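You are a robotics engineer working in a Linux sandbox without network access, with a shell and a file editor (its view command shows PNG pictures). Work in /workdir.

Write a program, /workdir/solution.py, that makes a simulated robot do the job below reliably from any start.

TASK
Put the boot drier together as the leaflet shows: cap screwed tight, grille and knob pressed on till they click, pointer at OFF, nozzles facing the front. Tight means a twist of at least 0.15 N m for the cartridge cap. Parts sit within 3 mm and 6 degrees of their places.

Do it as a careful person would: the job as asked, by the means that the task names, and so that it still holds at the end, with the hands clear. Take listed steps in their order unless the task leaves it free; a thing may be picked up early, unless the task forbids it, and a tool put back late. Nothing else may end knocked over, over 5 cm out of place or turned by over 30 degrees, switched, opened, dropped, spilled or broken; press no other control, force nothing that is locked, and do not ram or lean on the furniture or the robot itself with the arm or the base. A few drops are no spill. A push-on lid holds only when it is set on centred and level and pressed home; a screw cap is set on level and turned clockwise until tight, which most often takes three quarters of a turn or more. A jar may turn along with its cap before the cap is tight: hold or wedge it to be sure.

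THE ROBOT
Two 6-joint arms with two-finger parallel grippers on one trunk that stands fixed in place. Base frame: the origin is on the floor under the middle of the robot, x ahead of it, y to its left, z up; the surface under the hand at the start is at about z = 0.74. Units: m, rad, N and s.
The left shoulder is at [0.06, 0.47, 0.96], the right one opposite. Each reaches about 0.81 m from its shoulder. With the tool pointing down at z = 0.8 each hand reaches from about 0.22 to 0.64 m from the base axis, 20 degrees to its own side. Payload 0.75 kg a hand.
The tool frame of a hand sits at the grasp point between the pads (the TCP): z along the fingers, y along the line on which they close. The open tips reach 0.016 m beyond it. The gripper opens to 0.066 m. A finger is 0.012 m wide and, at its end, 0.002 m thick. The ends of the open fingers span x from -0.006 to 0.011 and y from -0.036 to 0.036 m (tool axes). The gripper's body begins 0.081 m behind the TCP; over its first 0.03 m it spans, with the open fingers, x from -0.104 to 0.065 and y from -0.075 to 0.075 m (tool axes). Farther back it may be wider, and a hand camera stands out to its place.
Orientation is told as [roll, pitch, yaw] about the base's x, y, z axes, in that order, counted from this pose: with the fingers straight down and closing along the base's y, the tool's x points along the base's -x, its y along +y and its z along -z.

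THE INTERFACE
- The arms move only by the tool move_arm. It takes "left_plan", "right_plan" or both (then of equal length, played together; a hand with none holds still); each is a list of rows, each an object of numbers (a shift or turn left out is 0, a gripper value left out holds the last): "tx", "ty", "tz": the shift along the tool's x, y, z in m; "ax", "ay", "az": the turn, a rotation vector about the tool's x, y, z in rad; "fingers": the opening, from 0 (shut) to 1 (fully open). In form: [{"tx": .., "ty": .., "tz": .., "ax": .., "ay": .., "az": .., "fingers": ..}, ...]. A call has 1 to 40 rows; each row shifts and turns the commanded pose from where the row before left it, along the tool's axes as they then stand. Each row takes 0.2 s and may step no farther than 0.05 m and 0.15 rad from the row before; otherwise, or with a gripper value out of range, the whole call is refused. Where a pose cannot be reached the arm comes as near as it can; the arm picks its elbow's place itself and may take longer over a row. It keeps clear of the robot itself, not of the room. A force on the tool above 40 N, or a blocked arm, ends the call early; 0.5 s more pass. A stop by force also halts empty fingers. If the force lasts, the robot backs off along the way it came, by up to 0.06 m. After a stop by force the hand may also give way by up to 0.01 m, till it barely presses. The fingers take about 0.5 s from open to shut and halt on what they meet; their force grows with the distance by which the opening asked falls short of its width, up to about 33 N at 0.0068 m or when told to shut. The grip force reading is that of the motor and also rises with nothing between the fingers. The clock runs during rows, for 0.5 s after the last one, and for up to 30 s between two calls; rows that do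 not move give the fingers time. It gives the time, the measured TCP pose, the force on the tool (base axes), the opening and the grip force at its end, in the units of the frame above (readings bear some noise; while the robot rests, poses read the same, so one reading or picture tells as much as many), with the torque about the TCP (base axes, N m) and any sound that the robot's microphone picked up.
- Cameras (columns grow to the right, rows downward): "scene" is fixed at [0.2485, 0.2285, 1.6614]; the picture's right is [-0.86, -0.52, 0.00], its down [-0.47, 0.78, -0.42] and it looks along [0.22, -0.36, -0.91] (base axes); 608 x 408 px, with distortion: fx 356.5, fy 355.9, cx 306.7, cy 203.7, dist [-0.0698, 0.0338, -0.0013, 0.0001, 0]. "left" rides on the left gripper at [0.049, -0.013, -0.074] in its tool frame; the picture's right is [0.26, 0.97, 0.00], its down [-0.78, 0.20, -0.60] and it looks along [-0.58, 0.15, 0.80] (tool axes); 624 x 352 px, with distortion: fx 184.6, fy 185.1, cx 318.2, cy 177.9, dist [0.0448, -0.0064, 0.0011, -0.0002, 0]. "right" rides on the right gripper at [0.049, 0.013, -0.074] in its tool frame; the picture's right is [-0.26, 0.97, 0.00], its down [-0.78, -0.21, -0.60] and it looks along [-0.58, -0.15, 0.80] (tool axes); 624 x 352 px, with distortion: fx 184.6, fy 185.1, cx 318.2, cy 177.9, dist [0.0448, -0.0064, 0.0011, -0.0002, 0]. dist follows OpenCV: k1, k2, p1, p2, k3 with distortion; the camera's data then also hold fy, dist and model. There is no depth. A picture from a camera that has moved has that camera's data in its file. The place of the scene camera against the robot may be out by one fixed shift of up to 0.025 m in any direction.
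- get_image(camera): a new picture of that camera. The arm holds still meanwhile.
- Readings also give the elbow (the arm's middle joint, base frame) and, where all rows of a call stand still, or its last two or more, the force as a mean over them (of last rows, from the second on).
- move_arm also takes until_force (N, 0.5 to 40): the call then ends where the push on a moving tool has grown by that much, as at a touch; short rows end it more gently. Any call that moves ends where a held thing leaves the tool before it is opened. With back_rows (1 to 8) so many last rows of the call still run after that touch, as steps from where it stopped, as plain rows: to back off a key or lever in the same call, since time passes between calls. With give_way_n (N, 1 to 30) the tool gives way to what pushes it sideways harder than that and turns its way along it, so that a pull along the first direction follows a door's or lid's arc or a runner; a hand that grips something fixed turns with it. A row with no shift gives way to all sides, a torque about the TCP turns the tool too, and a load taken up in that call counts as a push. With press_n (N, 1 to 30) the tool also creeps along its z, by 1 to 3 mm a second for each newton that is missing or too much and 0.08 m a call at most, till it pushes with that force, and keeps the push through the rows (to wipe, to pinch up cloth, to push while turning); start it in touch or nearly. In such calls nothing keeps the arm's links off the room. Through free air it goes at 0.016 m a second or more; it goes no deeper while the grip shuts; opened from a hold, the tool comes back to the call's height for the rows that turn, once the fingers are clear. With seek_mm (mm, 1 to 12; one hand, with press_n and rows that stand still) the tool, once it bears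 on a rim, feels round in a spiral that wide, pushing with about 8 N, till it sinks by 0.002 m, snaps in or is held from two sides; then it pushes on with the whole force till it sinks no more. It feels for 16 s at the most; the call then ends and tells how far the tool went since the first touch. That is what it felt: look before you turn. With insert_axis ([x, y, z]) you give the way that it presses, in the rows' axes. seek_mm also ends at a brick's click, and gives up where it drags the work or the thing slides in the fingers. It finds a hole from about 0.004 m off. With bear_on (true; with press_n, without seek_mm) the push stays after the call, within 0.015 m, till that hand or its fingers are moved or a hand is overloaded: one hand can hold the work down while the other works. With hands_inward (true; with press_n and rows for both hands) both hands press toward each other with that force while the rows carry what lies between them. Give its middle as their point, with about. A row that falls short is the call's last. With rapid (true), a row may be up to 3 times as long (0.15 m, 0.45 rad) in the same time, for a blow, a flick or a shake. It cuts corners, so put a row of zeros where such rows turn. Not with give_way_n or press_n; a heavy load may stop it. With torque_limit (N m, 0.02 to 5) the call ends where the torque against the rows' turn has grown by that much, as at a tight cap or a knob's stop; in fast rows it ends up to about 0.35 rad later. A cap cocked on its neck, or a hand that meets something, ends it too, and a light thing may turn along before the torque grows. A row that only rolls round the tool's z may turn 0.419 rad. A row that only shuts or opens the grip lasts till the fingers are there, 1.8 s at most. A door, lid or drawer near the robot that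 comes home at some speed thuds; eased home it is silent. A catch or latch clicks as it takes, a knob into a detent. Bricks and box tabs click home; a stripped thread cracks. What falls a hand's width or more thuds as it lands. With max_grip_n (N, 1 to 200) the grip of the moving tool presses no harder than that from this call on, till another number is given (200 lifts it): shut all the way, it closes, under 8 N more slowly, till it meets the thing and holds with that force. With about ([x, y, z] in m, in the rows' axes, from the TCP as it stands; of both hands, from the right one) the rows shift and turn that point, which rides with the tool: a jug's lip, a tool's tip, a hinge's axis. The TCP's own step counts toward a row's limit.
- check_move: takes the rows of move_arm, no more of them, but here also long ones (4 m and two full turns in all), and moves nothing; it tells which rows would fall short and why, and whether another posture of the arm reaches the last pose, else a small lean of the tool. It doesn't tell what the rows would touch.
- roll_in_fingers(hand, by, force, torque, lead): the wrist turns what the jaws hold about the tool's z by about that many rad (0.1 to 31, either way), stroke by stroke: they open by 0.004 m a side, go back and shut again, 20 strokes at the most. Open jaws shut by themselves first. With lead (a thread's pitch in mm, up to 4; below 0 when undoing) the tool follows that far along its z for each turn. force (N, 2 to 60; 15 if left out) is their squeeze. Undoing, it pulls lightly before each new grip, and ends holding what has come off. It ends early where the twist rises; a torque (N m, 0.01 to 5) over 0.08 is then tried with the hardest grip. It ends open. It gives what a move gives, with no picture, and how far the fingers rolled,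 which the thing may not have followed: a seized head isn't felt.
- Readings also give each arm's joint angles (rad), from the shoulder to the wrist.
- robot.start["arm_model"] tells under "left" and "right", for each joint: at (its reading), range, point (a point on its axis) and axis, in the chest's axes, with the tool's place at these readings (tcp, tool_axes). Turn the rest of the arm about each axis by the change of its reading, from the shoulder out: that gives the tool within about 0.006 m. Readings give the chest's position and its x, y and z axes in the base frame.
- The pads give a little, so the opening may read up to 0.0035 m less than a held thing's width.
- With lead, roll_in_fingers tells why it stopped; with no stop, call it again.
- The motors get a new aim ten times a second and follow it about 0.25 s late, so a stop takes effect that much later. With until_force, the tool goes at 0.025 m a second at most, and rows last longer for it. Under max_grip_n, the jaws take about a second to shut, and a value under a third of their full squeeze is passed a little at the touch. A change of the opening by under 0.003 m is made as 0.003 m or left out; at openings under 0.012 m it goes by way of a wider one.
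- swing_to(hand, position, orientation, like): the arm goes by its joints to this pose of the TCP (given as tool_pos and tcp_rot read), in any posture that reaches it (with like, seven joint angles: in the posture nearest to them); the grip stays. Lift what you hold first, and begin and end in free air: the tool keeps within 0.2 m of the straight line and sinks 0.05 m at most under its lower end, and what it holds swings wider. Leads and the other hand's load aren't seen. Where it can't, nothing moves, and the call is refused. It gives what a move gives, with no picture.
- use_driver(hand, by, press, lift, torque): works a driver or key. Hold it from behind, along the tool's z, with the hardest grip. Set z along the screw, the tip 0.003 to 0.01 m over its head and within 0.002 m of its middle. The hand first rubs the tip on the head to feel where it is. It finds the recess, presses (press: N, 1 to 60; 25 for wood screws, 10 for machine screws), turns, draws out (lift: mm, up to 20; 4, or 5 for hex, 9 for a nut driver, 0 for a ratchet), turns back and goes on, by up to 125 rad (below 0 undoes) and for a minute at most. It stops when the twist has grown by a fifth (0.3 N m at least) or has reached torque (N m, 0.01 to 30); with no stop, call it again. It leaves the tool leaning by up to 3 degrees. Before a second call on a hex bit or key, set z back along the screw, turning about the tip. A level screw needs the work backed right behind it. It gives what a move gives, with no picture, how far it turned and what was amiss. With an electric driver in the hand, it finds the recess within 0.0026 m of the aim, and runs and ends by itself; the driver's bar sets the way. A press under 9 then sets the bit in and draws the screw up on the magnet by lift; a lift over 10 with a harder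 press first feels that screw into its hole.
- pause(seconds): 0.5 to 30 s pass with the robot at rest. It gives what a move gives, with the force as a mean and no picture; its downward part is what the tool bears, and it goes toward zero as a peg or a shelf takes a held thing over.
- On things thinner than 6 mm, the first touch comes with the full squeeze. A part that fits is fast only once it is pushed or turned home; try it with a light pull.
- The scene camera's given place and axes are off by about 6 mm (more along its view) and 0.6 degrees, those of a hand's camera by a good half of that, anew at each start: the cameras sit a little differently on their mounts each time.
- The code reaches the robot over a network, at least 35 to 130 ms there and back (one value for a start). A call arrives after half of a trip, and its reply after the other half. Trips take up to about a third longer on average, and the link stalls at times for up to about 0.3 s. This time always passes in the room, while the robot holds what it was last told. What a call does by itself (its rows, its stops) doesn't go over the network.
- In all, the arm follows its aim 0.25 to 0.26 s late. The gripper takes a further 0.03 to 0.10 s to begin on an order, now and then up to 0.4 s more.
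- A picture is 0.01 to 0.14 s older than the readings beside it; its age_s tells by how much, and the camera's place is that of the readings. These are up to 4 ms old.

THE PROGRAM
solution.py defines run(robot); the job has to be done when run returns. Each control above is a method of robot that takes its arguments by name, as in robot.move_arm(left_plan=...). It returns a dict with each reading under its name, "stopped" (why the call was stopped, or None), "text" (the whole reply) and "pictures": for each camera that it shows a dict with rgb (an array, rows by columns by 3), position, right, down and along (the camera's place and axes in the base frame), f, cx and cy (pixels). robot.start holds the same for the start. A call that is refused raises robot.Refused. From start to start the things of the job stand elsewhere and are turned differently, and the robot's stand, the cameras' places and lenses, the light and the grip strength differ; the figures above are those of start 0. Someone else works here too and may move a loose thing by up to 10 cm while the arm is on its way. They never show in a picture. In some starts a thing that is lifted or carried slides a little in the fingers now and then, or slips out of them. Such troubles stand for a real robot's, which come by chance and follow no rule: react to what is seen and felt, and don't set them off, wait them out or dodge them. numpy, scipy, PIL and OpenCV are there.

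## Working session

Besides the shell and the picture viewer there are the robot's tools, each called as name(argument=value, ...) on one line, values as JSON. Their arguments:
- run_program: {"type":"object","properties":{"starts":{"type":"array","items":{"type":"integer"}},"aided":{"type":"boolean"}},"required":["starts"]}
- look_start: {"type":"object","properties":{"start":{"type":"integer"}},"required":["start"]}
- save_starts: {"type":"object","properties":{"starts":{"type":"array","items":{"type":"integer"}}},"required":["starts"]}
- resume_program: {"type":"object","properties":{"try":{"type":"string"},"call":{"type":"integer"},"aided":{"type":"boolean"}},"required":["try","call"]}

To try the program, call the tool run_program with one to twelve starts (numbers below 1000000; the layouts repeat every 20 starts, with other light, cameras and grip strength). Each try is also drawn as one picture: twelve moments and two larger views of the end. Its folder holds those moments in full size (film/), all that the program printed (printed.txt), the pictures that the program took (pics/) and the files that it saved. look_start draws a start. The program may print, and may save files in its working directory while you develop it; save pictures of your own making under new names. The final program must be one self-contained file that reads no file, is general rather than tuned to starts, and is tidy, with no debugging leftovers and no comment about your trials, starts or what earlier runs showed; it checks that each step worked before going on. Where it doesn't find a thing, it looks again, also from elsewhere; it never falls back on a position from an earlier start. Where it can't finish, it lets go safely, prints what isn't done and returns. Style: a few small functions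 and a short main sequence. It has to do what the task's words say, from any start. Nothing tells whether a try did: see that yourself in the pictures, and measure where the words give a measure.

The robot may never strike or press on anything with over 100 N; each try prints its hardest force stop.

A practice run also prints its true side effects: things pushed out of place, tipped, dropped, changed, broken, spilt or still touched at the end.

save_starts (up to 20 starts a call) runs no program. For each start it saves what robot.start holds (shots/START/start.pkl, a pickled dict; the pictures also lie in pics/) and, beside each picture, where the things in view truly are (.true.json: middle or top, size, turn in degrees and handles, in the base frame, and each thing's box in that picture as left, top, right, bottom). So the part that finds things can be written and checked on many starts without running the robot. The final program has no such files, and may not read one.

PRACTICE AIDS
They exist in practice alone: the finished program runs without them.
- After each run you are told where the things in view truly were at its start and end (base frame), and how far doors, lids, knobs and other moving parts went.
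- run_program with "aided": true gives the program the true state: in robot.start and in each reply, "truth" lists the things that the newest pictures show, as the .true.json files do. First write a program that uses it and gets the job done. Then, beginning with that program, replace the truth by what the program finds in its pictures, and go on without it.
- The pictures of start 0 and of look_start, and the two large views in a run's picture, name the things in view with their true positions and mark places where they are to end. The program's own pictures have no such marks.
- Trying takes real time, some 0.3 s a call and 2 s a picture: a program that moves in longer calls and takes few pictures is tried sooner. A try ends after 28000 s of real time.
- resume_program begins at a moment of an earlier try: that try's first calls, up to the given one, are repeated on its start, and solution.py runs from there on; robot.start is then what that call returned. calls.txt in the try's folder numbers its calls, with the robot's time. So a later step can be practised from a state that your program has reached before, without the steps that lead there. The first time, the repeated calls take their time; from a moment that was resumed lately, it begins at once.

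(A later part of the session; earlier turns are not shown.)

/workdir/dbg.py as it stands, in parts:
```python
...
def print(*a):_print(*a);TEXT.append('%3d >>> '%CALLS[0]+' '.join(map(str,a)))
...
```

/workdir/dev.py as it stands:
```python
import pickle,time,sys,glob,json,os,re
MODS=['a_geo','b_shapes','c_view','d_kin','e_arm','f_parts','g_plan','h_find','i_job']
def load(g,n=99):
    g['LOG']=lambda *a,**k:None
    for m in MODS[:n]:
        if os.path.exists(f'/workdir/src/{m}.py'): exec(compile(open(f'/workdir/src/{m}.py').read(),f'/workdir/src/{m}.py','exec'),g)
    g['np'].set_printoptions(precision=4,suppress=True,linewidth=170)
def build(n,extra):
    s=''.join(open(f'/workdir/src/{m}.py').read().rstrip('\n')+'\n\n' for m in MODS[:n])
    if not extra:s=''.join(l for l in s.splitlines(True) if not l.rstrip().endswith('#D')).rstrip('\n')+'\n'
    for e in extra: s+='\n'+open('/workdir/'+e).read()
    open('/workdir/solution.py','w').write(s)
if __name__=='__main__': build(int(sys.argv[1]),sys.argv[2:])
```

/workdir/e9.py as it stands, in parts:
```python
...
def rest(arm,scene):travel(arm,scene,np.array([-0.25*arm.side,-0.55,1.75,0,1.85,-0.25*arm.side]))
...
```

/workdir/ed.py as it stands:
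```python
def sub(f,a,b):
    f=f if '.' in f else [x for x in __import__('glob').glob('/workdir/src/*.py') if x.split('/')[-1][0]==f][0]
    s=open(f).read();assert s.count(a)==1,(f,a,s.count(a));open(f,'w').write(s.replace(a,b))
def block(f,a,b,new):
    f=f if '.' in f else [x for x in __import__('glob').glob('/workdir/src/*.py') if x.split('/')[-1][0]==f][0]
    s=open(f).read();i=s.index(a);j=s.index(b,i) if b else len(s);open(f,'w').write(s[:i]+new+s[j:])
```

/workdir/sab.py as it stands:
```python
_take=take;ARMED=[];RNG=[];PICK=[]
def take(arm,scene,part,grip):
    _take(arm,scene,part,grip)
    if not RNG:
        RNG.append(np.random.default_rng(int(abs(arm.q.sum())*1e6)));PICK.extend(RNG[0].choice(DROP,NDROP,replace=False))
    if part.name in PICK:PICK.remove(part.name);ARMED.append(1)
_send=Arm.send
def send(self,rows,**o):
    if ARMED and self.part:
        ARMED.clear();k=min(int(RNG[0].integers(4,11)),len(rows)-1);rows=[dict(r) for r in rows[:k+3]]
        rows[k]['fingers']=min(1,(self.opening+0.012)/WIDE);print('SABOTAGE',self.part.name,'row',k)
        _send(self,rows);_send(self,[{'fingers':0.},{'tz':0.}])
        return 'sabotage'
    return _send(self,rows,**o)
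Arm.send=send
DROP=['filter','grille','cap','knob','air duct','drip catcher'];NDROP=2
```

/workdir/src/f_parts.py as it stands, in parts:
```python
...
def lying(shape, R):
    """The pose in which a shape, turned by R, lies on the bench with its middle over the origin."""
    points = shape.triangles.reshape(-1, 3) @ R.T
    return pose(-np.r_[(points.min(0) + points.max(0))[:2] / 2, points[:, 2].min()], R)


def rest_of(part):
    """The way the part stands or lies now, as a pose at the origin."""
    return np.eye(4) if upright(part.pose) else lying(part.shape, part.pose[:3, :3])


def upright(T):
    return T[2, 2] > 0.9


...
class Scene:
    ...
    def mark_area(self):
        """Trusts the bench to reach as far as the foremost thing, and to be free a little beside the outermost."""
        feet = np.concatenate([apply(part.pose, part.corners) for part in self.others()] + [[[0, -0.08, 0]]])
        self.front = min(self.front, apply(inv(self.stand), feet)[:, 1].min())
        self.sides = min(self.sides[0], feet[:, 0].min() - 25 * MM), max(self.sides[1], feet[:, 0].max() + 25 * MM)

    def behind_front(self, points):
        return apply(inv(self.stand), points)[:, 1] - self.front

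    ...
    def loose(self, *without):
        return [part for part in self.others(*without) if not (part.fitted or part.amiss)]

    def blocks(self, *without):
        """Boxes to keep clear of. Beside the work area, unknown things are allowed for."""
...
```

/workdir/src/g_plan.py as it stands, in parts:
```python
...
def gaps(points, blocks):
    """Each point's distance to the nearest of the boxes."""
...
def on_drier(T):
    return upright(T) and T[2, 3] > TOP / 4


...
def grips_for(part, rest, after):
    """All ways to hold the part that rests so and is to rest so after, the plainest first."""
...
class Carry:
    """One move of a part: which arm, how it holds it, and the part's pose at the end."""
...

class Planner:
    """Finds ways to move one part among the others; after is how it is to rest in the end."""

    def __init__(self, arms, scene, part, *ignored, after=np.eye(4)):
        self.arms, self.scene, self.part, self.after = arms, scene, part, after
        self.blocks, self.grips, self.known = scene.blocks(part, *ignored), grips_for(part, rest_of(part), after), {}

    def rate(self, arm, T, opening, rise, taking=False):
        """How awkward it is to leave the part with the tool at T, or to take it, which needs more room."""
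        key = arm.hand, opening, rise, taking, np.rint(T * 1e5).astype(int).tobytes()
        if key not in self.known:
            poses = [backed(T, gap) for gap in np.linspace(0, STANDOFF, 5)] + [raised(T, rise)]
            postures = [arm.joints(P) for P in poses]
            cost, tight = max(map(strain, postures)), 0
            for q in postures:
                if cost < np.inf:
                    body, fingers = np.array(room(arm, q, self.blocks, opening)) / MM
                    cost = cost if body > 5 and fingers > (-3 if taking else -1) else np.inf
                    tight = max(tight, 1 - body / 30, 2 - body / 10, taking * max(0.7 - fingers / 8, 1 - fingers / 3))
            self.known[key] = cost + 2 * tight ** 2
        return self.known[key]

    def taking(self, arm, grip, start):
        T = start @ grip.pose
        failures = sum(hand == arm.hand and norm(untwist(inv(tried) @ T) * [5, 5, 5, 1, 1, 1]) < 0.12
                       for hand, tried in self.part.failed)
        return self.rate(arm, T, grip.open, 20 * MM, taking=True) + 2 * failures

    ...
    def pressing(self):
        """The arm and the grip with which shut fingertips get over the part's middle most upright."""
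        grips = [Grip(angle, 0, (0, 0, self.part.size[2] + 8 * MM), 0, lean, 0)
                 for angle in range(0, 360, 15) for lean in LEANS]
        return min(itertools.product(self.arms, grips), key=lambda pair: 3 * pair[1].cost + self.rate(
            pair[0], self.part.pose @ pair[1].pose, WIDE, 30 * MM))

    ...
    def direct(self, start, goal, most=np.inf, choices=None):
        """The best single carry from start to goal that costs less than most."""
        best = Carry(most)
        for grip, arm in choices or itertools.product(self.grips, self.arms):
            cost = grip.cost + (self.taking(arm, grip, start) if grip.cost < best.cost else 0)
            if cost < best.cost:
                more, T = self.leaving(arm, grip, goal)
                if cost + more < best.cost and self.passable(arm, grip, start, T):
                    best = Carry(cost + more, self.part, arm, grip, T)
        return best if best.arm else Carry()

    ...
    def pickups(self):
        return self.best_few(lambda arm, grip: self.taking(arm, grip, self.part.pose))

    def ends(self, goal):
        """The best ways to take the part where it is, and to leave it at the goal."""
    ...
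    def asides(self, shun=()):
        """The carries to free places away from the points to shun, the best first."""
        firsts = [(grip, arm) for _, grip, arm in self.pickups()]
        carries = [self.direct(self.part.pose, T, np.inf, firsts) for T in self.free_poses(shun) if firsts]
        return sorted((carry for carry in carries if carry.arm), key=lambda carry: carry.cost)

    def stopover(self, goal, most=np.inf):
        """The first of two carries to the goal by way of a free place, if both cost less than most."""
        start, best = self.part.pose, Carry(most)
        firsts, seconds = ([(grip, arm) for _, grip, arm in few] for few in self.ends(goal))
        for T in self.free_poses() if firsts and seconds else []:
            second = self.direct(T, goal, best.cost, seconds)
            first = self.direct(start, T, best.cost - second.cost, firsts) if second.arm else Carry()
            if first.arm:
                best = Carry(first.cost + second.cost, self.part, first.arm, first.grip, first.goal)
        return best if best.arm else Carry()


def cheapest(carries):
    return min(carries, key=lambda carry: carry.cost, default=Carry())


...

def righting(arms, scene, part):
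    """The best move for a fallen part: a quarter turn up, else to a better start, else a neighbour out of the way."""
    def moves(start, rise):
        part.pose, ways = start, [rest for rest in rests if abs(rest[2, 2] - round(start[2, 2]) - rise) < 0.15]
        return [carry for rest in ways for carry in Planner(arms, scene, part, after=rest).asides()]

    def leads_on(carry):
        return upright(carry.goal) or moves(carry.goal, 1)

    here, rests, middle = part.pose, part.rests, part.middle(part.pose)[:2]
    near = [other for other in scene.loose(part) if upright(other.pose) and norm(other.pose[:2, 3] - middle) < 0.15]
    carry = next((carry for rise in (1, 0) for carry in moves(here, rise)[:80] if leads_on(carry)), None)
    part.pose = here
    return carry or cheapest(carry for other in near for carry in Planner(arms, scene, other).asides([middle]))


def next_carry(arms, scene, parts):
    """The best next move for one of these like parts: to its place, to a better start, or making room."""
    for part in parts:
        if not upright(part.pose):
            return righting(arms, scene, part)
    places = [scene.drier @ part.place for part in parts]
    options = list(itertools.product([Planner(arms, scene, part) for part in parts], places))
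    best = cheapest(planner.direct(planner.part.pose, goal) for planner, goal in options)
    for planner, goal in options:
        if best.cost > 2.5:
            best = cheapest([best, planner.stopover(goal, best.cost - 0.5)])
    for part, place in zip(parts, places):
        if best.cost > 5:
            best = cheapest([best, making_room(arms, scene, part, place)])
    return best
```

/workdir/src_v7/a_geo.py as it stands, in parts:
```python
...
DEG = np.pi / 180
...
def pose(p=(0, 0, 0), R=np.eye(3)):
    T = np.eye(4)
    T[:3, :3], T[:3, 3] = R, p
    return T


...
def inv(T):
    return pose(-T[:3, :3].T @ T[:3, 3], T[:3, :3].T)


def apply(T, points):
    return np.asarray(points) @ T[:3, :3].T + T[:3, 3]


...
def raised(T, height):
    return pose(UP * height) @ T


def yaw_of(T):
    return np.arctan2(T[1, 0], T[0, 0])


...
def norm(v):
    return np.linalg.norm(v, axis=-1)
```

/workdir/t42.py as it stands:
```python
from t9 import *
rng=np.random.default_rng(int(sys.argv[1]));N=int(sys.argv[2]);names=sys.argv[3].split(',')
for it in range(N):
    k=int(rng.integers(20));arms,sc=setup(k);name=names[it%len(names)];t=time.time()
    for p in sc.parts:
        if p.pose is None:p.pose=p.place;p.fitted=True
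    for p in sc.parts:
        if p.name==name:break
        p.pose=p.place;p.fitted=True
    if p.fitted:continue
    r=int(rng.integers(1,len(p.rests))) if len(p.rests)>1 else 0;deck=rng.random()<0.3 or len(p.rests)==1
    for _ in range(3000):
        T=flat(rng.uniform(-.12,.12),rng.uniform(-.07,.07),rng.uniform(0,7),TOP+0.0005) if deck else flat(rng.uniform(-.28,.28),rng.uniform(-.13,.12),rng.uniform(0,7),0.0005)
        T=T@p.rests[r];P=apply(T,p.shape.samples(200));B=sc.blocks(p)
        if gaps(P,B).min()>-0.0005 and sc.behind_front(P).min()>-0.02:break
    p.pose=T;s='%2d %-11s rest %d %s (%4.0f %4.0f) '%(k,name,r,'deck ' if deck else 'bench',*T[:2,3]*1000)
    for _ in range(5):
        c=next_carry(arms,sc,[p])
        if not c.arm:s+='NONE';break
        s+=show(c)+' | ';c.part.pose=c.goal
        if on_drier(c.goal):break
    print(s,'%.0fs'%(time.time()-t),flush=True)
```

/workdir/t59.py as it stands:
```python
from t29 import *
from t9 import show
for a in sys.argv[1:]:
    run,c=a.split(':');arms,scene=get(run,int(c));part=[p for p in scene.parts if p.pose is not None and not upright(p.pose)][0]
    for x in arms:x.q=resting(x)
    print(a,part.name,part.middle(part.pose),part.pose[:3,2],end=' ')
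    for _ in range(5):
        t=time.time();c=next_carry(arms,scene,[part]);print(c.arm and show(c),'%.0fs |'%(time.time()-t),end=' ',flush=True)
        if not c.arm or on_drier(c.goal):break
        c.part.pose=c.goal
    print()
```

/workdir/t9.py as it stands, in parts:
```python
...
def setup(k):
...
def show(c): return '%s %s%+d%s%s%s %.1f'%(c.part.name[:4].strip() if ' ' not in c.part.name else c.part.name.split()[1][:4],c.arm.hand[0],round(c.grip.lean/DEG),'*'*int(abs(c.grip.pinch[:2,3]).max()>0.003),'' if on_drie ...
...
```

```bash
cd /workdir; cat > e31.py <<'E'
from ed import *
block('f','def rest_of(','def upright','')
block('g','class Planner:','    def rate(','''class Planner:
    """Finds ways to move one part among the others, from where it is or from start, to rest as in after."""

    def __init__(self, arms, scene, part, *ignored, start=None, after=np.eye(4)):
        self.arms, self.scene, self.part, self.after = arms, scene, part, after
        self.start, self.blocks, self.known = part.pose if start is None else start, scene.blocks(part, *ignored), {}
        self.grips = grips_for(part, np.eye(4) if upright(self.start) else lying(part.shape, self.start[:3, :3]), after)

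''')
sub('g','self.taking(arm, grip, self.part.pose))\n\n    def ends','self.taking(arm, grip, self.start))\n\n    def ends')
sub('g','self.direct(self.part.pose, T, np.inf, firsts)','self.direct(self.start, T, np.inf, firsts)')
sub('g','start, best = self.part.pose, Carry(most)','best = Carry(most)')
sub('g','first = self.direct(start, T, best.cost','first = self.direct(self.start, T, best.cost')
sub('g','pair[0], self.part.pose @ pair[1].pose','pair[0], self.start @ pair[1].pose')
sub('g','planner.direct(planner.part.pose, goal)','planner.direct(planner.start, goal)')
block('g','def righting(','def next_carry','''def righting(arms, scene, part):
    """The best move for a fallen part: a quarter turn up, else to a better start, else a neighbour out of the way."""
    def moves(start, rise):
        return [carry for rest in part.rests if abs(rest[2, 2] - round(start[2, 2]) - rise) < 0.15
                for carry in Planner(arms, scene, part, start=start, after=rest).asides()[:60]]

    for rise in (1, 0):
        for carry in moves(part.pose, rise):
            if upright(carry.goal) or moves(carry.goal, 1):
                return carry
    middle = part.middle(part.pose)[:2]
    near = [other for other in scene.loose(part) if upright(other.pose) and norm(other.pose[:2, 3] - middle) < 0.15]
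    return cheapest(carry for other in near for carry in Planner(arms, scene, other).asides([middle]))


''')
E
python3 e31.py; grep -n "rest_of\|\.aside(" src/*.py; export OMP_NUM_THREADS=1; python3 t59.py 032_start182:265 032_start184:280; (timeout 500 python3 t42.py 1 24 'filter,grille,cap,knob,drip catcher,cartridge' > o1.txt 2>&1 & timeout 500 python3 t42.py 2 16 'air duct,shoe nozzle' > o2.txt 2>&1; wait); cat o1.txt o2.txt | cut -c1-200
```

```text
032_start182:265 knob [ 0.1871 -0.1643  0.0207] [ 0.7859 -0.616  -0.0538] None 0s | 
032_start184:280 air duct [-0.1215  0.1222  0.0187] [0.8128 0.5823 0.015 ] duct l+100 LAY-296,-3 3.8 9s | duct l-60 VIA-280,-100 3.3 7s | duct l+8 0.1 1s | 
 9 filter      rest 2 bench (-199  107) cap l-8 VIA-140,-140 0.1 | nozz l+0 VIA-280,-40 0.1 | filt l-150 LAY-200,120 2.4 | filt l-150* LAY-210,-143 5.2 | filt l-50* VIA-280,-140 3.9 |  38s
17 grille      rest 1 bench ( 169  -54) gril r+50* VIA220,-100 11.4 | gril r-22 0.6 |  1s
19 cap         rest 1 bench (-155  -58) cap l-90 LAY-280,-6 0.1 | cap l+60 VIA-280,-20 4.3 | cap l+0 0.0 |  6s
 1 knob        rest 1 bench ( 270   -7) knob r+90 LAY223,-128 0.1 | knob r-50 VIA160,-140 10.2 | knob r+8 0.1 |  10s
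 8 drip catcher rest 2 bench (-276   31) catc l+140 LAY-273,53 2.6 | catc l-50* VIA-180,-120 7.3 | catc l+8* 0.5 |  11s
 8 cartridge   rest 2 deck  ( -68   20) cart r+140 LAY289,42 4.3 | cart r+60 VIA280,-100 3.2 | cart r-15 0.3 |  8s
19 filter      rest 2 deck  (  -4   55) filt r-140* LAY270,-180 2.2 | filt r+50* VIA200,-80 2.3 | filt r-28* 1.1 |  24s
11 grille      rest 2 deck  (  93   22) gril l-140* LAY-185,-94 2.1 | gril l-40* VIA-180,-100 5.1 | gril l-15* VIA-200,-40 1.4 | gril l+0* 1.0 |  34s
13 cap         rest 2 deck  (  80  -61) cap l+140 LAY-225,-67 2.1 | cap l-50 VIA-240,-160 2.9 | cap l+0 0.2 |  12s
 9 knob        rest 1 bench ( -53 -101) brac l+0 VIA-280,120 0.2 | NONE 3s
15 drip catcher rest 1 bench (-199  -38) catc l+100* LAY-148,-140 0.3 | catc r+50 VIA220,-40 3.1 | catc r+0 0.1 |  30s
 9 cartridge   rest 2 bench (-219  -79) cart l-140 LAY-222,-117 5.3 | cart l-60 VIA-280,-140 2.7 | cart l-8 0.1 |  6s
 3 filter      rest 1 bench ( 168   68) duct r+28 VIA280,-140 0.8 | catc r-15* VIA280,-60 1.2 | nozz r+15 VIA140,-140 1.6 | NONE 22s
 6 grille      rest 2 bench (-182  -82) duct l+0 VIA-280,120 0.0 | cap l-8 VIA-100,140 0.2 | NONE 11s
 6 cap         rest 1 bench ( 191  118) cap r+80 LAY246,120 2.5 | cap r+50 VIA220,-160 3.8 | NONE 11s
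 1 knob        rest 1 bench (-270  -23) duct l+0 VIA60,-140 0.0 | nozz l-15 VIA180,-80 1.0 | knob l+90 LAY-256,-8 0.2 | knob l-40 VIA-220,-40 6.4 | knob l-8 0.8 |  33s
 3 drip catcher rest 1 bench (-269 -118) catc l+50* VIA-280,-40 2.2 | catc l+8 0.1 |  5s
 7 cartridge   rest 1 bench ( 168  -95) cart r-80 LAY-182,-150 0.7 | cart l+60 VIA-160,-160 2.0 | cart l+8 0.1 |  8s
10 filter      rest 2 bench (-234  102) filt l-150 LAY-280,-60 2.4 | filt l+150 LAY-280,-60 1.4 | filt l+150 LAY-280,-60 1.4 | filt l+150 LAY-280,-60 1.4 | filt l+150 LAY-280,-60 1.4 |  61s
19 grille      rest 1 deck  (  -6  -50) gril r+50* VIA200,-80 2.3 | gril r-28* 1.2 |  5s
10 cap         rest 2 deck  (  74   40) cap l+140 LAY-229,-30 2.9 | cap l+60 VIA-160,-140 6.4 | cap l+0 0.3 |  9s
 0 knob        rest 2 bench (-188 -124) knob r-140 LAY271,-123 2.2 | knob r-50 VIA280,-120 8.8 | knob r-8 0.1 |  12s
 4 drip catcher rest 2 bench ( 250  -43) duct r+0 VIA280,120 0.0 | knob r-8 VIA140,-160 0.1 | NONE 13s
 8 cartridge   rest 1 deck  ( -36  -11) cart l+50 VIA-200,-120 2.3 | cart l-8 0.1 |  4s
16 air duct    rest 4 deck  ( 166  -16) duct r+90 LAY249,-13 1.2 | duct r+60 VIA200,120 3.0 | duct r+22 0.8 |  23s
17 shoe nozzle rest 3 bench ( 259  -39) nozz r-100 LAY245,2 3.3 | nozz r-50 VIA280,-120 6.2 | nozz r-8 VIA220,-140 6.2 | nozz r+50 6.1 |  56s
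19 air duct    rest 8 deck  ( -87   99) duct r-10 VIA280,-160 1.6 | NONE 24s
 1 shoe nozzle rest 1 deck  ( 135   -6) nozz r+100 LAY215,-84 2.7 | nozz r+60 VIA160,-140 4.2 | nozz l-15 3.7 |  50s
10 air duct    rest 8 bench ( 175  -81) duct r-30 VIA280,-80 1.1 | duct l+42 2.1 |  5s
 3 shoe nozzle rest 3 deck  ( 110  -24) nozz r+120 LAY194,-162 4.0 | nozz r+50 VIA280,-120 5.7 | nozz r-8 VIA220,-140 6.2 | nozz r+50 6.1 |  88s
11 air duct    rest 1 bench (-202  -33) duct l-40 VIA-280,-100 1.3 | duct l+0 0.0 |  6s
12 shoe nozzle rest 2 deck  (  50   -8) nozz r+8 VIA260,80 0.3 | NONE 5s
11 air duct    rest 5 bench (-254  -58) duct l+100 LAY-296,56 1.1 | duct l-60 VIA-280,-100 4.1 | duct l+0 0.0 |  12s
 0 shoe nozzle rest 4 bench (-157   62) nozz l-50 VIA-280,-120 5.8 | nozz l-22 0.6 |  4s
 8 air duct    rest 5 bench (-239  -58) duct l-60 VIA-280,-60 5.0 | duct l+8 0.1 |  3s
 7 shoe nozzle rest 4 bench (-244 -115) nozz l-100 LAY-282,14 3.3 | nozz l+60 VIA-220,-100 7.1 | nozz l+0 VIA-280,-20 1.7 | nozz l-35 1.7 |  10s
16 air duct    rest 7 bench ( 162    3) duct r-120 LAY310,133 1.1 | duct r-60 VIA280,-120 8.0 | duct r-22 0.8 |  10s
19 shoe nozzle rest 2 deck  ( -83    6) NONE 2s
19 air duct    rest 3 deck  ( 162   65) duct l+30 VIA-280,-140 3.2 | duct l+22 0.6 |  12s
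 6 shoe nozzle rest 3 deck  ( 136   15) nozz r+40 VIA220,-120 10.0 | nozz r-8 VIA280,-100 5.7 | nozz r+42 5.5 |  74s
```

```bash
cd /workdir; cat > t60.py <<'E'
from t9 import *
rng=np.random.default_rng(int(sys.argv[1]));T0=time.time();n=bad=0
while time.time()-T0<500:
    k=int(rng.integers(20));arms,sc=setup(k);i=int(rng.integers(11));t=time.time();p=sc.parts[i]
    if p.pose is None:continue
    for o in sc.parts:
        if o.pose is None:o.pose=o.place;o.fitted=True
    for o in sc.parts:
        if o.name==p.name:break
        o.pose=o.place;o.fitted=True
    for _ in range(300):
        a=rng.uniform(0,7);d=rng.uniform(.04,.1);T=pose((d*np.cos(a),d*np.sin(a),0))@p.pose;P=apply(raised(T,0.012),p.corners);P=P[P[:,2]<0.02];P[:,2]=0.012
        B=sc.blocks(p);B=(B[0][7:],B[1][7:])
        if gaps(P,B).min()>0.008 and sc.behind_front(P).min()>-0.01 and apply(inv(sc.stand),P)[:,1].min()>0.01 and -0.325<P[:,0].min() and P[:,0].max()<0.345:break
    else:continue
    p.pose=T;s='%2d %-11s %d (%4.0f %4.0f %4.0f) '%(k,p.name,i,*T[:2,3]*1000,yaw_of(T)/DEG);worst=0;n+=1
    for _ in range(8):
        parts=[o for o in sc.parts if o.name==p.name and not o.fitted]
        if not parts:break
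        c=next_carry(arms,sc,parts)
        if not c.arm:sc.mark_area();c=next_carry(arms,sc,parts)
        if not c.arm:s+='NONE';worst=99;bad+=1;break
        s+=show(c)+' | ';c.part.pose=c.goal;worst=max(worst,c.cost)
        if on_drier(c.goal):
            twin=min(parts,key=lambda tw:norm(tw.place[:3,3]-c.goal[:3,3]));twin.place=c.part.place;c.part.place=c.goal;c.part.fitted=True
    else:worst=98;s+='LOOP';bad+=1
    if worst>7:print(s,'%.0fs'%(time.time()-t),flush=True)
print(n,'cases',bad,'bad')
E
export OMP_NUM_THREADS=1; (timeout 575 python3 t60.py 1 > o1.txt 2>&1 & timeout 575 python3 t60.py 2 > o2.txt 2>&1; wait); cat o1.txt o2.txt | cut -c1-220
```

```text
 9 air duct    6 (  88  151 -149) duct r-35 1.4 | NONE 24s
 1 grille      1 (-265 -123   13) NONE 3s
10 grille      1 (-183 -115 -175) gril l+22* 8.4 |  14s
 4 filter      0 (   2  138 -106) filt l-28 8.9 |  10s
17 air duct    6 (-287  300   46) duct r+8 0.1 | NONE 4s
13 air duct    7 ( 305  284   41) duct l+22 0.6 | NONE 3s
107 cases 4 bad
 8 shoe nozzle 9 (-122  115 -178) nozz r+8 0.3 | nozz l+50 VIA-280,-40 13.9 | nozz l-8 0.3 |  45s
17 shoe nozzle 9 (-151  120  -28) nozz r-15 3.3 | NONE 36s
125 cases 1 bad
```

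```bash
cd /workdir; cp -r src src_v8; sed -i '$d' sab.py; echo "DROP=['filter','cartridge','cap','knob','air duct','drip catcher','brace','shoe nozzle'];NDROP=2" >> sab.py; python3 dev.py 9 dbg.py sab.py; tail -1 solution.py
```

```text
DROP=['filter','cartridge','cap','knob','air duct','drip catcher','brace','shoe nozzle'];NDROP=2
```

run_program(starts=[190,191,192,193,194,195,196,197])

```text
start 190: the program ran to its end; ended at 1002 s after 526 calls; force stops 0; side effects: none; picture: runs/033_start190/film.png
truly, at the start (base frame, m): boot drier base middle [0.373, 0.078, 0.775], turned -89.0 degrees; pleated air filter middle [0.226, 0.265, 0.75], turned -71.0 degrees; scent cartridge middle [0.503, 0.054, 0.765], turned 82.0 degrees; drip catcher middle [0.305, -0.164, 0.749], turned 88.0 degrees; air duct middle [0.503, 0.183, 0.819], turned 150.0 degrees; shoe nozzle middle [0.464, 0.263, 0.774], turned 71.0 degrees; air duct middle [0.502, -0.124, 0.819], turned 132.0 degrees; shoe nozzle middle [0.411, -0.105, 0.774], turned -79.0 degrees; duct brace middle [0.217, 0.059, 0.747], turned -86.0 degrees; filter grille middle [0.325, 0.282, 0.747], turned 96.0 degrees; cartridge cap middle [0.397, 0.335, 0.753], turned -95.0 degrees; timer knob middle [0.225, -0.104, 0.75], turned -120.0 degrees; suede brush middle [0.318, -0.315, 0.749], turned -90.0 degrees; spare laces middle [0.395, -0.315, 0.748], turned -90.0 degrees; red polish tin middle [0.235, -0.315, 0.748], turned -90.0 degrees; suede eraser middle [0.472, -0.315, 0.748], turned -90.0 degrees
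truly, at the end (base frame, m): boot drier base middle [0.373, 0.078, 0.775], turned -89.0 degrees; pleated air filter middle [0.413, 0.079, 0.799], turned 91.0 degrees; drip catcher middle [0.333, 0.078, 0.802], turned -89.0 degrees; air duct middle [0.411, 0.159, 0.853], turned 90.0 degrees; shoe nozzle middle [0.408, 0.159, 0.947], turned -90.0 degrees; air duct middle [0.415, -0.001, 0.853], turned 91.0 degrees; shoe nozzle middle [0.413, 0.0, 0.947], turned -89.0 degrees; duct brace middle [0.414, 0.079, 0.906], turned 91.0 degrees; filter grille middle [0.413, 0.079, 0.808], turned 91.0 degrees; cartridge cap middle [0.331, 0.174, 0.814], turned -21.0 degrees; timer knob middle [0.331, -0.02, 0.811], turned -88.0 degrees; green lace strap middle [0.245, 0.437, 0.757], turned -90.0 degrees; white lace strap middle [0.285, 0.437, 0.757], turned -90.0 degrees; red lace strap middle [0.325, 0.437, 0.757], turned -90.0 degrees; brown box left front ear middle [0.26, -0.417, 0.741], turned to -0.0 degrees (shut 90.0, open 0.0); blue lace strap middle [0.365, 0.437, 0.757], turned -90.0 degrees
truly, parts that move: tongue of the washed left trainer turns from 0 (shut) to 50 (open) degrees: -0 at the start, -0 to -0 on the way, -0 at the end; brown box left front ear turns from 90 (shut) to 0 (open) degrees: -0 at the start, -0 to -0 on the way, -0 at the end; brown box wall top turns from 90 (shut) to 0 (open) degrees: -0 at the start, -0 to -0 on the way, -0 at the end
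SABOTAGE filter row 5
Trying again: the filter is not in the fingers
SABOTAGE cap row 7
Trying again: the cap is not in the fingers
Trying again: the knob doesn't sit right for pressing
calls 525 real 1238 s cpu 127 MB 303
The boot drier is put together.

start 191: the program ran to its end; ended at 1113 s after 537 calls; force stops 1, the hardest at 40 N; side effects: none; picture: runs/033_start191/film.png
truly, at the start (base frame, m): boot drier base middle [0.411, 0.06, 0.775], turned -92.0 degrees; pleated air filter middle [0.288, 0.311, 0.75], turned -77.0 degrees; scent cartridge middle [0.533, 0.193, 0.765], turned 15.0 degrees; drip catcher middle [0.387, -0.172, 0.749], turned -83.0 degrees; air duct middle [0.565, 0.35, 0.819], turned 17.0 degrees; shoe nozzle middle [0.542, 0.254, 0.774], turned -25.0 degrees; air duct middle [0.546, 0.089, 0.819], turned -31.0 degrees; shoe nozzle middle [0.492, -0.15, 0.774], turned -82.0 degrees; duct brace middle [0.271, 0.061, 0.747], turned -86.0 degrees; filter grille middle [0.375, 0.301, 0.747], turned 78.0 degrees; cartridge cap middle [0.467, 0.283, 0.753], turned -101.0 degrees; timer knob middle [0.258, -0.093, 0.75], turned -124.0 degrees; yellow lace strap middle [0.455, 0.437, 0.757], turned -90.0 degrees; blue lace strap middle [0.415, 0.437, 0.757], turned -90.0 degrees; tongue of the washed left trainer middle [0.411, 0.552, 0.828], turned to -0.0 degrees (shut 0.0, open 50.0); red lace strap middle [0.375, 0.437, 0.757], turned -90.0 degrees
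truly, at the end (base frame, m): boot drier base middle [0.411, 0.06, 0.775], turned -92.0 degrees; pleated air filter middle [0.452, 0.058, 0.799], turned -92.0 degrees; drip catcher middle [0.372, 0.062, 0.802], turned 88.0 degrees; air duct middle [0.454, 0.138, 0.853], turned -92.0 degrees; shoe nozzle middle [0.452, 0.138, 0.947], turned -92.0 degrees; air duct middle [0.449, -0.022, 0.853], turned -92.0 degrees; shoe nozzle middle [0.446, -0.022, 0.947], turned -92.0 degrees; duct brace middle [0.452, 0.058, 0.906], turned -92.0 degrees; filter grille middle [0.451, 0.059, 0.808], turned 88.0 degrees; cartridge cap middle [0.374, 0.158, 0.814], turned -169.0 degrees; timer knob middle [0.364, -0.036, 0.811], turned -91.0 degrees; tongue of the washed left trainer middle [0.411, 0.552, 0.828], turned to -0.0 degrees (shut 0.0, open 50.0); green lace strap middle [0.295, 0.437, 0.757], turned -90.0 degrees; white lace strap middle [0.335, 0.437, 0.757], turned -90.0 degrees; red lace strap middle [0.375, 0.437, 0.757], turned -90.0 degrees; brown box left front ear middle [0.311, -0.417, 0.741], turned to -0.0 degrees (shut 90.0, open 0.0)
truly, parts that move: tongue of the washed left trainer turns from 0 (shut) to 50 (open) degrees: -0 at the start, -0 to -0 on the way, -0 at the end; brown box left front ear turns from 90 (shut) to 0 (open) degrees: -0 at the start, -0 to -0 on the way, -0 at the end; brown box inner wall turns from 90 (shut) to 0 (open) degrees: 0 at the start, 0 to 0 on the way, 0 at the end; brown box left side turns from 90 (shut) to 0 (open) degrees: 0 at the start, 0 to 0 on the way, 0 at the end; brown box left back ear turns from 90 (shut) to 0 (open) degrees: 0 at the start, 0 to 0 on the way, 0 at the end
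SABOTAGE knob row 7
Trying again: the knob is not in the fingers
Trying again: the brace is not in the fingers
SABOTAGE brace row 8
Trying again: the brace is not in the fingers
calls 534 real 1395 s cpu 214 MB 303
The boot drier is put together.

start 192: the program ran to its end; ended at 859 s after 440 calls; force stops 0; side effects: none; picture: runs/033_start192/film.png
truly, at the start (base frame, m): boot drier base middle [0.365, 0.065, 0.775], turned -90.0 degrees; pleated air filter middle [0.213, 0.252, 0.75], turned -95.0 degrees; scent cartridge middle [0.226, 0.184, 0.765], turned 123.0 degrees; drip catcher middle [0.319, -0.168, 0.749], turned -99.0 degrees; air duct middle [0.488, 0.191, 0.819], turned 68.0 degrees; shoe nozzle middle [0.485, 0.285, 0.774], turned -122.0 degrees; air duct middle [0.501, -0.229, 0.819], turned -115.0 degrees; shoe nozzle middle [0.435, -0.133, 0.774], turned -61.0 degrees; duct brace middle [0.218, 0.03, 0.747], turned -88.0 degrees; filter grille middle [0.324, 0.322, 0.747], turned -168.0 degrees; cartridge cap middle [0.375, 0.248, 0.753], turned -76.0 degrees; timer knob middle [0.226, -0.154, 0.75], turned -156.0 degrees; suede brush middle [0.318, -0.315, 0.749], turned -90.0 degrees; spare laces middle [0.395, -0.315, 0.748], turned -90.0 degrees; red polish tin middle [0.235, -0.315, 0.748], turned -90.0 degrees; suede eraser middle [0.472, -0.315, 0.748], turned -90.0 degrees
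truly, at the end (base frame, m): boot drier base middle [0.365, 0.065, 0.775], turned -90.0 degrees; pleated air filter middle [0.405, 0.065, 0.799], turned 90.0 degrees; drip catcher middle [0.325, 0.066, 0.802], turned -90.0 degrees; air duct middle [0.405, 0.145, 0.853], turned 90.0 degrees; shoe nozzle middle [0.403, 0.145, 0.947], turned -90.0 degrees; air duct middle [0.405, -0.015, 0.853], turned -90.0 degrees; shoe nozzle middle [0.402, -0.015, 0.947], turned -90.0 degrees; duct brace middle [0.406, 0.065, 0.906], turned 90.0 degrees; filter grille middle [0.405, 0.065, 0.808], turned 90.0 degrees; cartridge cap middle [0.325, 0.162, 0.814], turned 142.0 degrees; timer knob middle [0.321, -0.032, 0.811], turned -90.0 degrees; tongue of the washed left trainer middle [0.362, 0.552, 0.828], turned to -0.0 degrees (shut 0.0, open 50.0); green lace strap middle [0.245, 0.437, 0.757], turned -90.0 degrees; white lace strap middle [0.285, 0.437, 0.757], turned -90.0 degrees; red lace strap middle [0.325, 0.437, 0.757], turned -90.0 degrees; brown box left front ear middle [0.26, -0.417, 0.741], turned to -0.0 degrees (shut 90.0, open 0.0)
truly, parts that move: tongue of the washed left trainer turns from 0 (shut) to 50 (open) degrees: -0 at the start, -0 to -0 on the way, -0 at the end; brown box left front ear turns from 90 (shut) to 0 (open) degrees: -0 at the start, -0 to -0 on the way, -0 at the end; brown box left side turns from 90 (shut) to 0 (open) degrees: 0 at the start, 0 to 0 on the way, 0 at the end; brown box left back ear turns from 90 (shut) to 0 (open) degrees: 0 at the start, 0 to 0 on the way, 0 at the end; brown box left lid wing turns from 90 (shut) to 0 (open) degrees: 0 at the start, 0 to 0 on the way, 0 at the end
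SABOTAGE drip catcher row 9
Trying again: the drip catcher is not in the fingers
SABOTAGE air duct row 10
Trying again: the air duct is not in the fingers
calls 437 real 1401 s cpu 423 MB 302
The boot drier is put together.

start 193: the program ran to its end; ended at 1005 s after 480 calls; force stops 0; side effects: none; picture: runs/033_start193/film.png
truly, at the start (base frame, m): boot drier base middle [0.426, -0.027, 0.775], turned -90.0 degrees; pleated air filter middle [0.284, 0.219, 0.75], turned -76.0 degrees; scent cartridge middle [0.559, 0.084, 0.765], turned -45.0 degrees; drip catcher middle [0.329, -0.317, 0.749], turned -179.0 degrees; air duct middle [0.652, 0.238, 0.819], turned -36.0 degrees; shoe nozzle middle [0.524, 0.169, 0.774], turned -129.0 degrees; air duct middle [0.615, -0.308, 0.819], turned -49.0 degrees; shoe nozzle middle [0.468, -0.226, 0.774], turned -95.0 degrees; duct brace middle [0.274, 0.017, 0.747], turned -83.0 degrees; filter grille middle [0.383, 0.178, 0.747], turned 179.0 degrees; cartridge cap middle [0.49, 0.247, 0.753], turned -175.0 degrees; timer knob middle [0.305, -0.181, 0.75], turned 164.0 degrees; white lace strap middle [0.335, 0.337, 0.757], turned -90.0 degrees; red lace strap middle [0.375, 0.337, 0.757], turned -90.0 degrees; green lace strap middle [0.295, 0.337, 0.757], turned -90.0 degrees; blue lace strap middle [0.415, 0.337, 0.757], turned -90.0 degrees
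truly, at the end (base frame, m): boot drier base middle [0.427, -0.026, 0.775], turned -91.0 degrees; pleated air filter middle [0.467, -0.026, 0.799], turned 89.0 degrees; drip catcher middle [0.388, -0.024, 0.802], turned 89.0 degrees; air duct middle [0.469, 0.054, 0.853], turned -91.0 degrees; shoe nozzle middle [0.524, 0.169, 0.774], turned -129.0 degrees; air duct middle [0.466, -0.106, 0.853], turned 89.0 degrees; shoe nozzle middle [0.29, -0.236, 0.758], turned -68.0 degrees; duct brace middle [0.468, -0.025, 0.906], turned -91.0 degrees; filter grille middle [0.467, -0.026, 0.808], turned 88.0 degrees; cartridge cap middle [0.389, 0.072, 0.814], turned -158.0 degrees; timer knob middle [0.381, -0.122, 0.811], turned -92.0 degrees; tongue of the washed left trainer middle [0.412, 0.452, 0.828], turned to -0.0 degrees (shut 0.0, open 50.0); red polish tin middle [0.285, -0.415, 0.748], turned -90.0 degrees; green lace strap middle [0.295, 0.337, 0.757], turned -90.0 degrees; white lace strap middle [0.335, 0.337, 0.757], turned -90.0 degrees; suede brush middle [0.368, -0.415, 0.749], turned -90.0 degrees
truly, parts that move: tongue of the washed left trainer turns from 0 (shut) to 50 (open) degrees: -0 at the start, -0 to -0 on the way, -0 at the end; brown box left front ear turns from 90 (shut) to 0 (open) degrees: -0 at the start, -0 to -0 on the way, -0 at the end; brown box left side turns from 90 (shut) to 0 (open) degrees: 0 at the start, 0 to 0 on the way, 0 at the end; brown box left lid wing turns from 90 (shut) to 0 (open) degrees: 0 at the start, 0 to 0 on the way, 0 at the end; brown box left back ear turns from 90 (shut) to 0 (open) degrees: 0 at the start, 0 to 0 on the way, 0 at the end
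SABOTAGE cartridge row 7
Trying again: the cartridge is not in the fingers
Trying again: the drip catcher is not in the fingers
Trying again: the air duct is not in the fingers
SABOTAGE shoe nozzle row 4
Trying again: the shoe nozzle is not in the fingers
Stopped: there is no way to get the shoe nozzle to its place
calls 479 real 1696 s cpu 695 MB 305
Not done: shoe nozzle, shoe nozzle

start 194: the program ran to its end; ended at 428 s after 204 calls; force stops 0; side effects: none; picture: runs/033_start194/film.png
truly, at the start (base frame, m): boot drier base middle [0.392, -0.04, 0.775], turned -92.0 degrees; pleated air filter middle [0.226, 0.206, 0.75], turned -78.0 degrees; scent cartridge middle [0.462, 0.194, 0.765], turned 113.0 degrees; drip catcher middle [0.367, -0.267, 0.749], turned -85.0 degrees; air duct middle [0.571, 0.23, 0.819], turned -72.0 degrees; shoe nozzle middle [0.395, 0.172, 0.774], turned 36.0 degrees; air duct middle [0.473, -0.34, 0.819], turned 131.0 degrees; shoe nozzle middle [0.478, -0.225, 0.774], turned -64.0 degrees; duct brace middle [0.234, -0.025, 0.747], turned -82.0 degrees; filter grille middle [0.313, 0.183, 0.747], turned -82.0 degrees; cartridge cap middle [0.392, 0.246, 0.753], turned -88.0 degrees; timer knob middle [0.238, -0.243, 0.75], turned -144.0 degrees; leaflet middle [0.621, -0.032, 0.88], turned -86.0 degrees; red lace strap middle [0.325, 0.337, 0.757], turned -90.0 degrees; blue lace strap middle [0.365, 0.337, 0.757], turned -90.0 degrees; white lace strap middle [0.285, 0.337, 0.757], turned -90.0 degrees
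truly, at the end (base frame, m): boot drier base middle [0.392, -0.04, 0.775], turned -91.0 degrees; pleated air filter middle [0.432, -0.041, 0.799], turned 89.0 degrees; drip catcher middle [0.359, -0.235, 0.749], turned -96.0 degrees; air duct middle [0.571, 0.23, 0.819], turned -72.0 degrees; shoe nozzle middle [0.395, 0.172, 0.774], turned 36.0 degrees; air duct middle [0.473, -0.34, 0.819], turned 131.0 degrees; shoe nozzle middle [0.478, -0.225, 0.774], turned -64.0 degrees; duct brace middle [0.234, -0.025, 0.747], turned -82.0 degrees; filter grille middle [0.432, -0.04, 0.808], turned -91.0 degrees; cartridge cap middle [0.353, 0.058, 0.814], turned -15.0 degrees; timer knob middle [0.238, -0.243, 0.75], turned -144.0 degrees; tongue of the washed left trainer middle [0.362, 0.452, 0.828], turned to -0.0 degrees (shut 0.0, open 50.0); green lace strap middle [0.245, 0.337, 0.757], turned -90.0 degrees; white lace strap middle [0.285, 0.337, 0.757], turned -90.0 degrees; red polish tin middle [0.235, -0.415, 0.748], turned -90.0 degrees; washed left trainer middle [0.36, 0.454, 0.801], turned 90.0 degrees
truly, parts that move: tongue of the washed left trainer turns from 0 (shut) to 50 (open) degrees: -0 at the start, -0 to -0 on the way, -0 at the end
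SABOTAGE drip catcher row 5
Trying again: the drip catcher is not in the fingers
Stopped: there is no way to get the drip catcher to its place
calls 203 real 510 s cpu 48 MB 299
Not done: drip catcher, knob, air duct, air duct, brace, shoe nozzle, shoe nozzle

start 195: the program ran to its end; ended at 600 s after 286 calls; force stops 0; side effects: none; picture: runs/033_start195/film.png
truly, at the start (base frame, m): boot drier base middle [0.454, -0.07, 0.775], turned -87.0 degrees; pleated air filter middle [0.319, 0.089, 0.75], turned -76.0 degrees; scent cartridge middle [0.575, 0.159, 0.765], turned 96.0 degrees; drip catcher middle [0.518, -0.37, 0.749], turned 0.0 degrees; air duct middle [0.39, 0.196, 0.819], turned 173.0 degrees; shoe nozzle middle [0.495, 0.126, 0.774], turned -88.0 degrees; air duct middle [0.586, -0.191, 0.819], turned -107.0 degrees; shoe nozzle middle [0.538, -0.276, 0.774], turned -42.0 degrees; duct brace middle [0.321, -0.099, 0.747], turned -91.0 degrees; filter grille middle [0.418, 0.12, 0.747], turned -90.0 degrees; cartridge cap middle [0.489, 0.19, 0.753], turned -85.0 degrees; timer knob middle [0.311, -0.305, 0.75], turned -158.0 degrees; suede brush middle [0.418, -0.465, 0.749], turned -90.0 degrees; red polish tin middle [0.335, -0.465, 0.748], turned -90.0 degrees; spare laces middle [0.495, -0.465, 0.748], turned -90.0 degrees; green lace strap middle [0.345, 0.287, 0.757], turned -90.0 degrees
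truly, at the end (base frame, m): boot drier base middle [0.454, -0.07, 0.775], turned -87.0 degrees; pleated air filter middle [0.495, -0.068, 0.799], turned -86.0 degrees; scent cartridge middle [0.408, 0.025, 0.795], turned 83.0 degrees; drip catcher middle [0.518, -0.37, 0.749], turned 0.0 degrees; air duct middle [0.39, 0.196, 0.819], turned 173.0 degrees; shoe nozzle middle [0.589, 0.101, 0.774], turned -79.0 degrees; air duct middle [0.586, -0.191, 0.819], turned -107.0 degrees; shoe nozzle middle [0.538, -0.276, 0.774], turned -42.0 degrees; duct brace middle [0.321, -0.099, 0.747], turned -91.0 degrees; filter grille middle [0.494, -0.067, 0.808], turned -86.0 degrees; cartridge cap middle [0.432, 0.055, 0.813], turned -81.0 degrees; timer knob middle [0.311, -0.305, 0.75], turned -158.0 degrees; red polish tin middle [0.335, -0.465, 0.748], turned -90.0 degrees; green lace strap middle [0.345, 0.287, 0.757], turned -90.0 degrees; suede brush middle [0.418, -0.465, 0.749], turned -90.0 degrees; white lace strap middle [0.385, 0.287, 0.757], turned -90.0 degrees
truly, parts that move: tongue of the washed left trainer turns from 0 (shut) to 50 (open) degrees: -0 at the start, -0 to -0 on the way, -0 at the end; brown box left front ear turns from 90 (shut) to 0 (open) degrees: -0 at the start, -0 to -0 on the way, -0 at the end; brown box left back ear turns from 90 (shut) to 0 (open) degrees: 0 at the start, 0 to 0 on the way, 0 at the end
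SABOTAGE cap row 9
Trying again: the cap is not in the fingers
Stopped: the cap is not to be found
calls 285 real 577 s cpu 93 MB 354
Not done: cap, drip catcher, knob, air duct, air duct, brace, shoe nozzle, shoe nozzle

start 196: the program ran to its end; ended at 983 s after 487 calls; force stops 0; side effects: none; picture: runs/033_start196/film.png
truly, at the start (base frame, m): boot drier base middle [0.358, -0.03, 0.775], turned -87.0 degrees; pleated air filter middle [0.22, 0.217, 0.75], turned -73.0 degrees; scent cartridge middle [0.295, 0.242, 0.765], turned -37.0 degrees; drip catcher middle [0.409, -0.318, 0.749], turned 16.0 degrees; air duct middle [0.491, 0.15, 0.819], turned 148.0 degrees; shoe nozzle middle [0.415, 0.164, 0.774], turned -113.0 degrees; air duct middle [0.501, -0.068, 0.819], turned 0.0 degrees; shoe nozzle middle [0.313, -0.232, 0.774], turned -74.0 degrees; duct brace middle [0.212, 0.015, 0.747], turned -90.0 degrees; filter grille middle [0.317, 0.16, 0.747], turned -84.0 degrees; cartridge cap middle [0.446, 0.243, 0.753], turned -89.0 degrees; timer knob middle [0.234, -0.259, 0.75], turned -163.0 degrees; red lace strap middle [0.325, 0.337, 0.757], turned -90.0 degrees; blue lace strap middle [0.365, 0.337, 0.757], turned -90.0 degrees; white lace strap middle [0.285, 0.337, 0.757], turned -90.0 degrees; yellow lace strap middle [0.405, 0.337, 0.757], turned -90.0 degrees
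truly, at the end (base frame, m): boot drier base middle [0.359, -0.03, 0.775], turned -87.0 degrees; pleated air filter middle [0.399, -0.028, 0.799], turned 93.0 degrees; drip catcher middle [0.319, -0.032, 0.802], turned 93.0 degrees; air duct middle [0.394, 0.052, 0.853], turned 93.0 degrees; shoe nozzle middle [0.391, 0.052, 0.947], turned -87.0 degrees; air duct middle [0.403, -0.107, 0.853], turned 93.0 degrees; shoe nozzle middle [0.401, -0.108, 0.947], turned -87.0 degrees; duct brace middle [0.398, -0.027, 0.906], turned -87.0 degrees; filter grille middle [0.398, -0.028, 0.808], turned 93.0 degrees; cartridge cap middle [0.313, 0.065, 0.814], turned 126.0 degrees; timer knob middle [0.32, -0.129, 0.811], turned -87.0 degrees; tongue of the washed left trainer middle [0.362, 0.452, 0.828], turned to -0.0 degrees (shut 0.0, open 50.0); green lace strap middle [0.245, 0.337, 0.757], turned -90.0 degrees; white lace strap middle [0.285, 0.337, 0.757], turned -90.0 degrees; washed left trainer middle [0.36, 0.454, 0.801], turned 90.0 degrees; red lace strap middle [0.325, 0.337, 0.757], turned -90.0 degrees
truly, parts that move: tongue of the washed left trainer turns from 0 (shut) to 50 (open) degrees: -0 at the start, -0 to -0 on the way, -0 at the end; brown box left back ear turns from 90 (shut) to 0 (open) degrees: 0 at the start, 0 to 0 on the way, 0 at the end; brown box left front ear turns from 90 (shut) to 0 (open) degrees: -0 at the start, -0 to -0 on the way, -0 at the end
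SABOTAGE cartridge row 7
Trying again: the cartridge is not in the fingers
SABOTAGE knob row 8
Trying again: the knob is not in the fingers
calls 484 real 1225 s cpu 161 MB 306
The boot drier is put together.

start 197: the program ran to its end; ended at 913 s after 432 calls; force stops 0; side effects: none; picture: runs/033_start197/film.png
truly, at the start (base frame, m): boot drier base middle [0.455, -0.024, 0.775], turned -92.0 degrees; pleated air filter middle [0.356, 0.256, 0.75], turned 6.0 degrees; scent cartridge middle [0.569, 0.075, 0.765], turned -99.0 degrees; drip catcher middle [0.364, -0.329, 0.749], turned -178.0 degrees; air duct middle [0.695, 0.259, 0.819], turned -46.0 degrees; shoe nozzle middle [0.518, 0.164, 0.774], turned -120.0 degrees; air duct middle [0.559, -0.319, 0.819], turned -130.0 degrees; shoe nozzle middle [0.521, -0.21, 0.774], turned -79.0 degrees; duct brace middle [0.306, -0.074, 0.747], turned -87.0 degrees; filter grille middle [0.413, 0.169, 0.747], turned -88.0 degrees; cartridge cap middle [0.589, 0.211, 0.753], turned -84.0 degrees; timer knob middle [0.429, -0.248, 0.75], turned -17.0 degrees; red polish tin middle [0.335, -0.415, 0.748], turned -90.0 degrees; suede brush middle [0.418, -0.415, 0.749], turned -90.0 degrees; spare laces middle [0.495, -0.415, 0.748], turned -90.0 degrees; green lace strap middle [0.345, 0.337, 0.757], turned -90.0 degrees
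truly, at the end (base frame, m): boot drier base middle [0.455, -0.024, 0.775], turned -92.0 degrees; pleated air filter middle [0.495, -0.026, 0.799], turned 88.0 degrees; drip catcher middle [0.415, -0.022, 0.802], turned 88.0 degrees; air duct middle [0.498, 0.054, 0.853], turned -92.0 degrees; shoe nozzle middle [0.495, 0.054, 0.947], turned -92.0 degrees; air duct middle [0.492, -0.105, 0.853], turned -92.0 degrees; shoe nozzle middle [0.49, -0.106, 0.947], turned -92.0 degrees; duct brace middle [0.494, -0.026, 0.906], turned 88.0 degrees; filter grille middle [0.495, -0.025, 0.808], turned -92.0 degrees; cartridge cap middle [0.418, 0.074, 0.814], turned 11.0 degrees; timer knob middle [0.408, -0.119, 0.811], turned -94.0 degrees; tongue of the washed left trainer middle [0.462, 0.452, 0.828], turned to -0.0 degrees (shut 0.0, open 50.0); red polish tin middle [0.335, -0.415, 0.748], turned -90.0 degrees; green lace strap middle [0.345, 0.337, 0.757], turned -90.0 degrees; white lace strap middle [0.385, 0.337, 0.757], turned -90.0 degrees; brown box left front ear middle [0.361, -0.517, 0.741], turned to -0.0 degrees (shut 90.0, open 0.0)
truly, parts that move: brown box left front ear turns from 90 (shut) to 0 (open) degrees: -0 at the start, -0 to -0 on the way, -0 at the end; tongue of the washed left trainer turns from 0 (shut) to 50 (open) degrees: -0 at the start, -0 to -0 on the way, -0 at the end; brown box left side turns from 90 (shut) to 0 (open) degrees: 0 at the start, 0 to 0 on the way, 0 at the end; brown box left back ear turns from 90 (shut) to 0 (open) degrees: 0 at the start, 0 to 0 on the way, 0 at the end
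SABOTAGE drip catcher row 8
Trying again: the drip catcher is not in the fingers
SABOTAGE brace row 7
Trying again: the brace is not in the fingers
calls 429 real 1179 s cpu 145 MB 299
The boot drier is put together.
```

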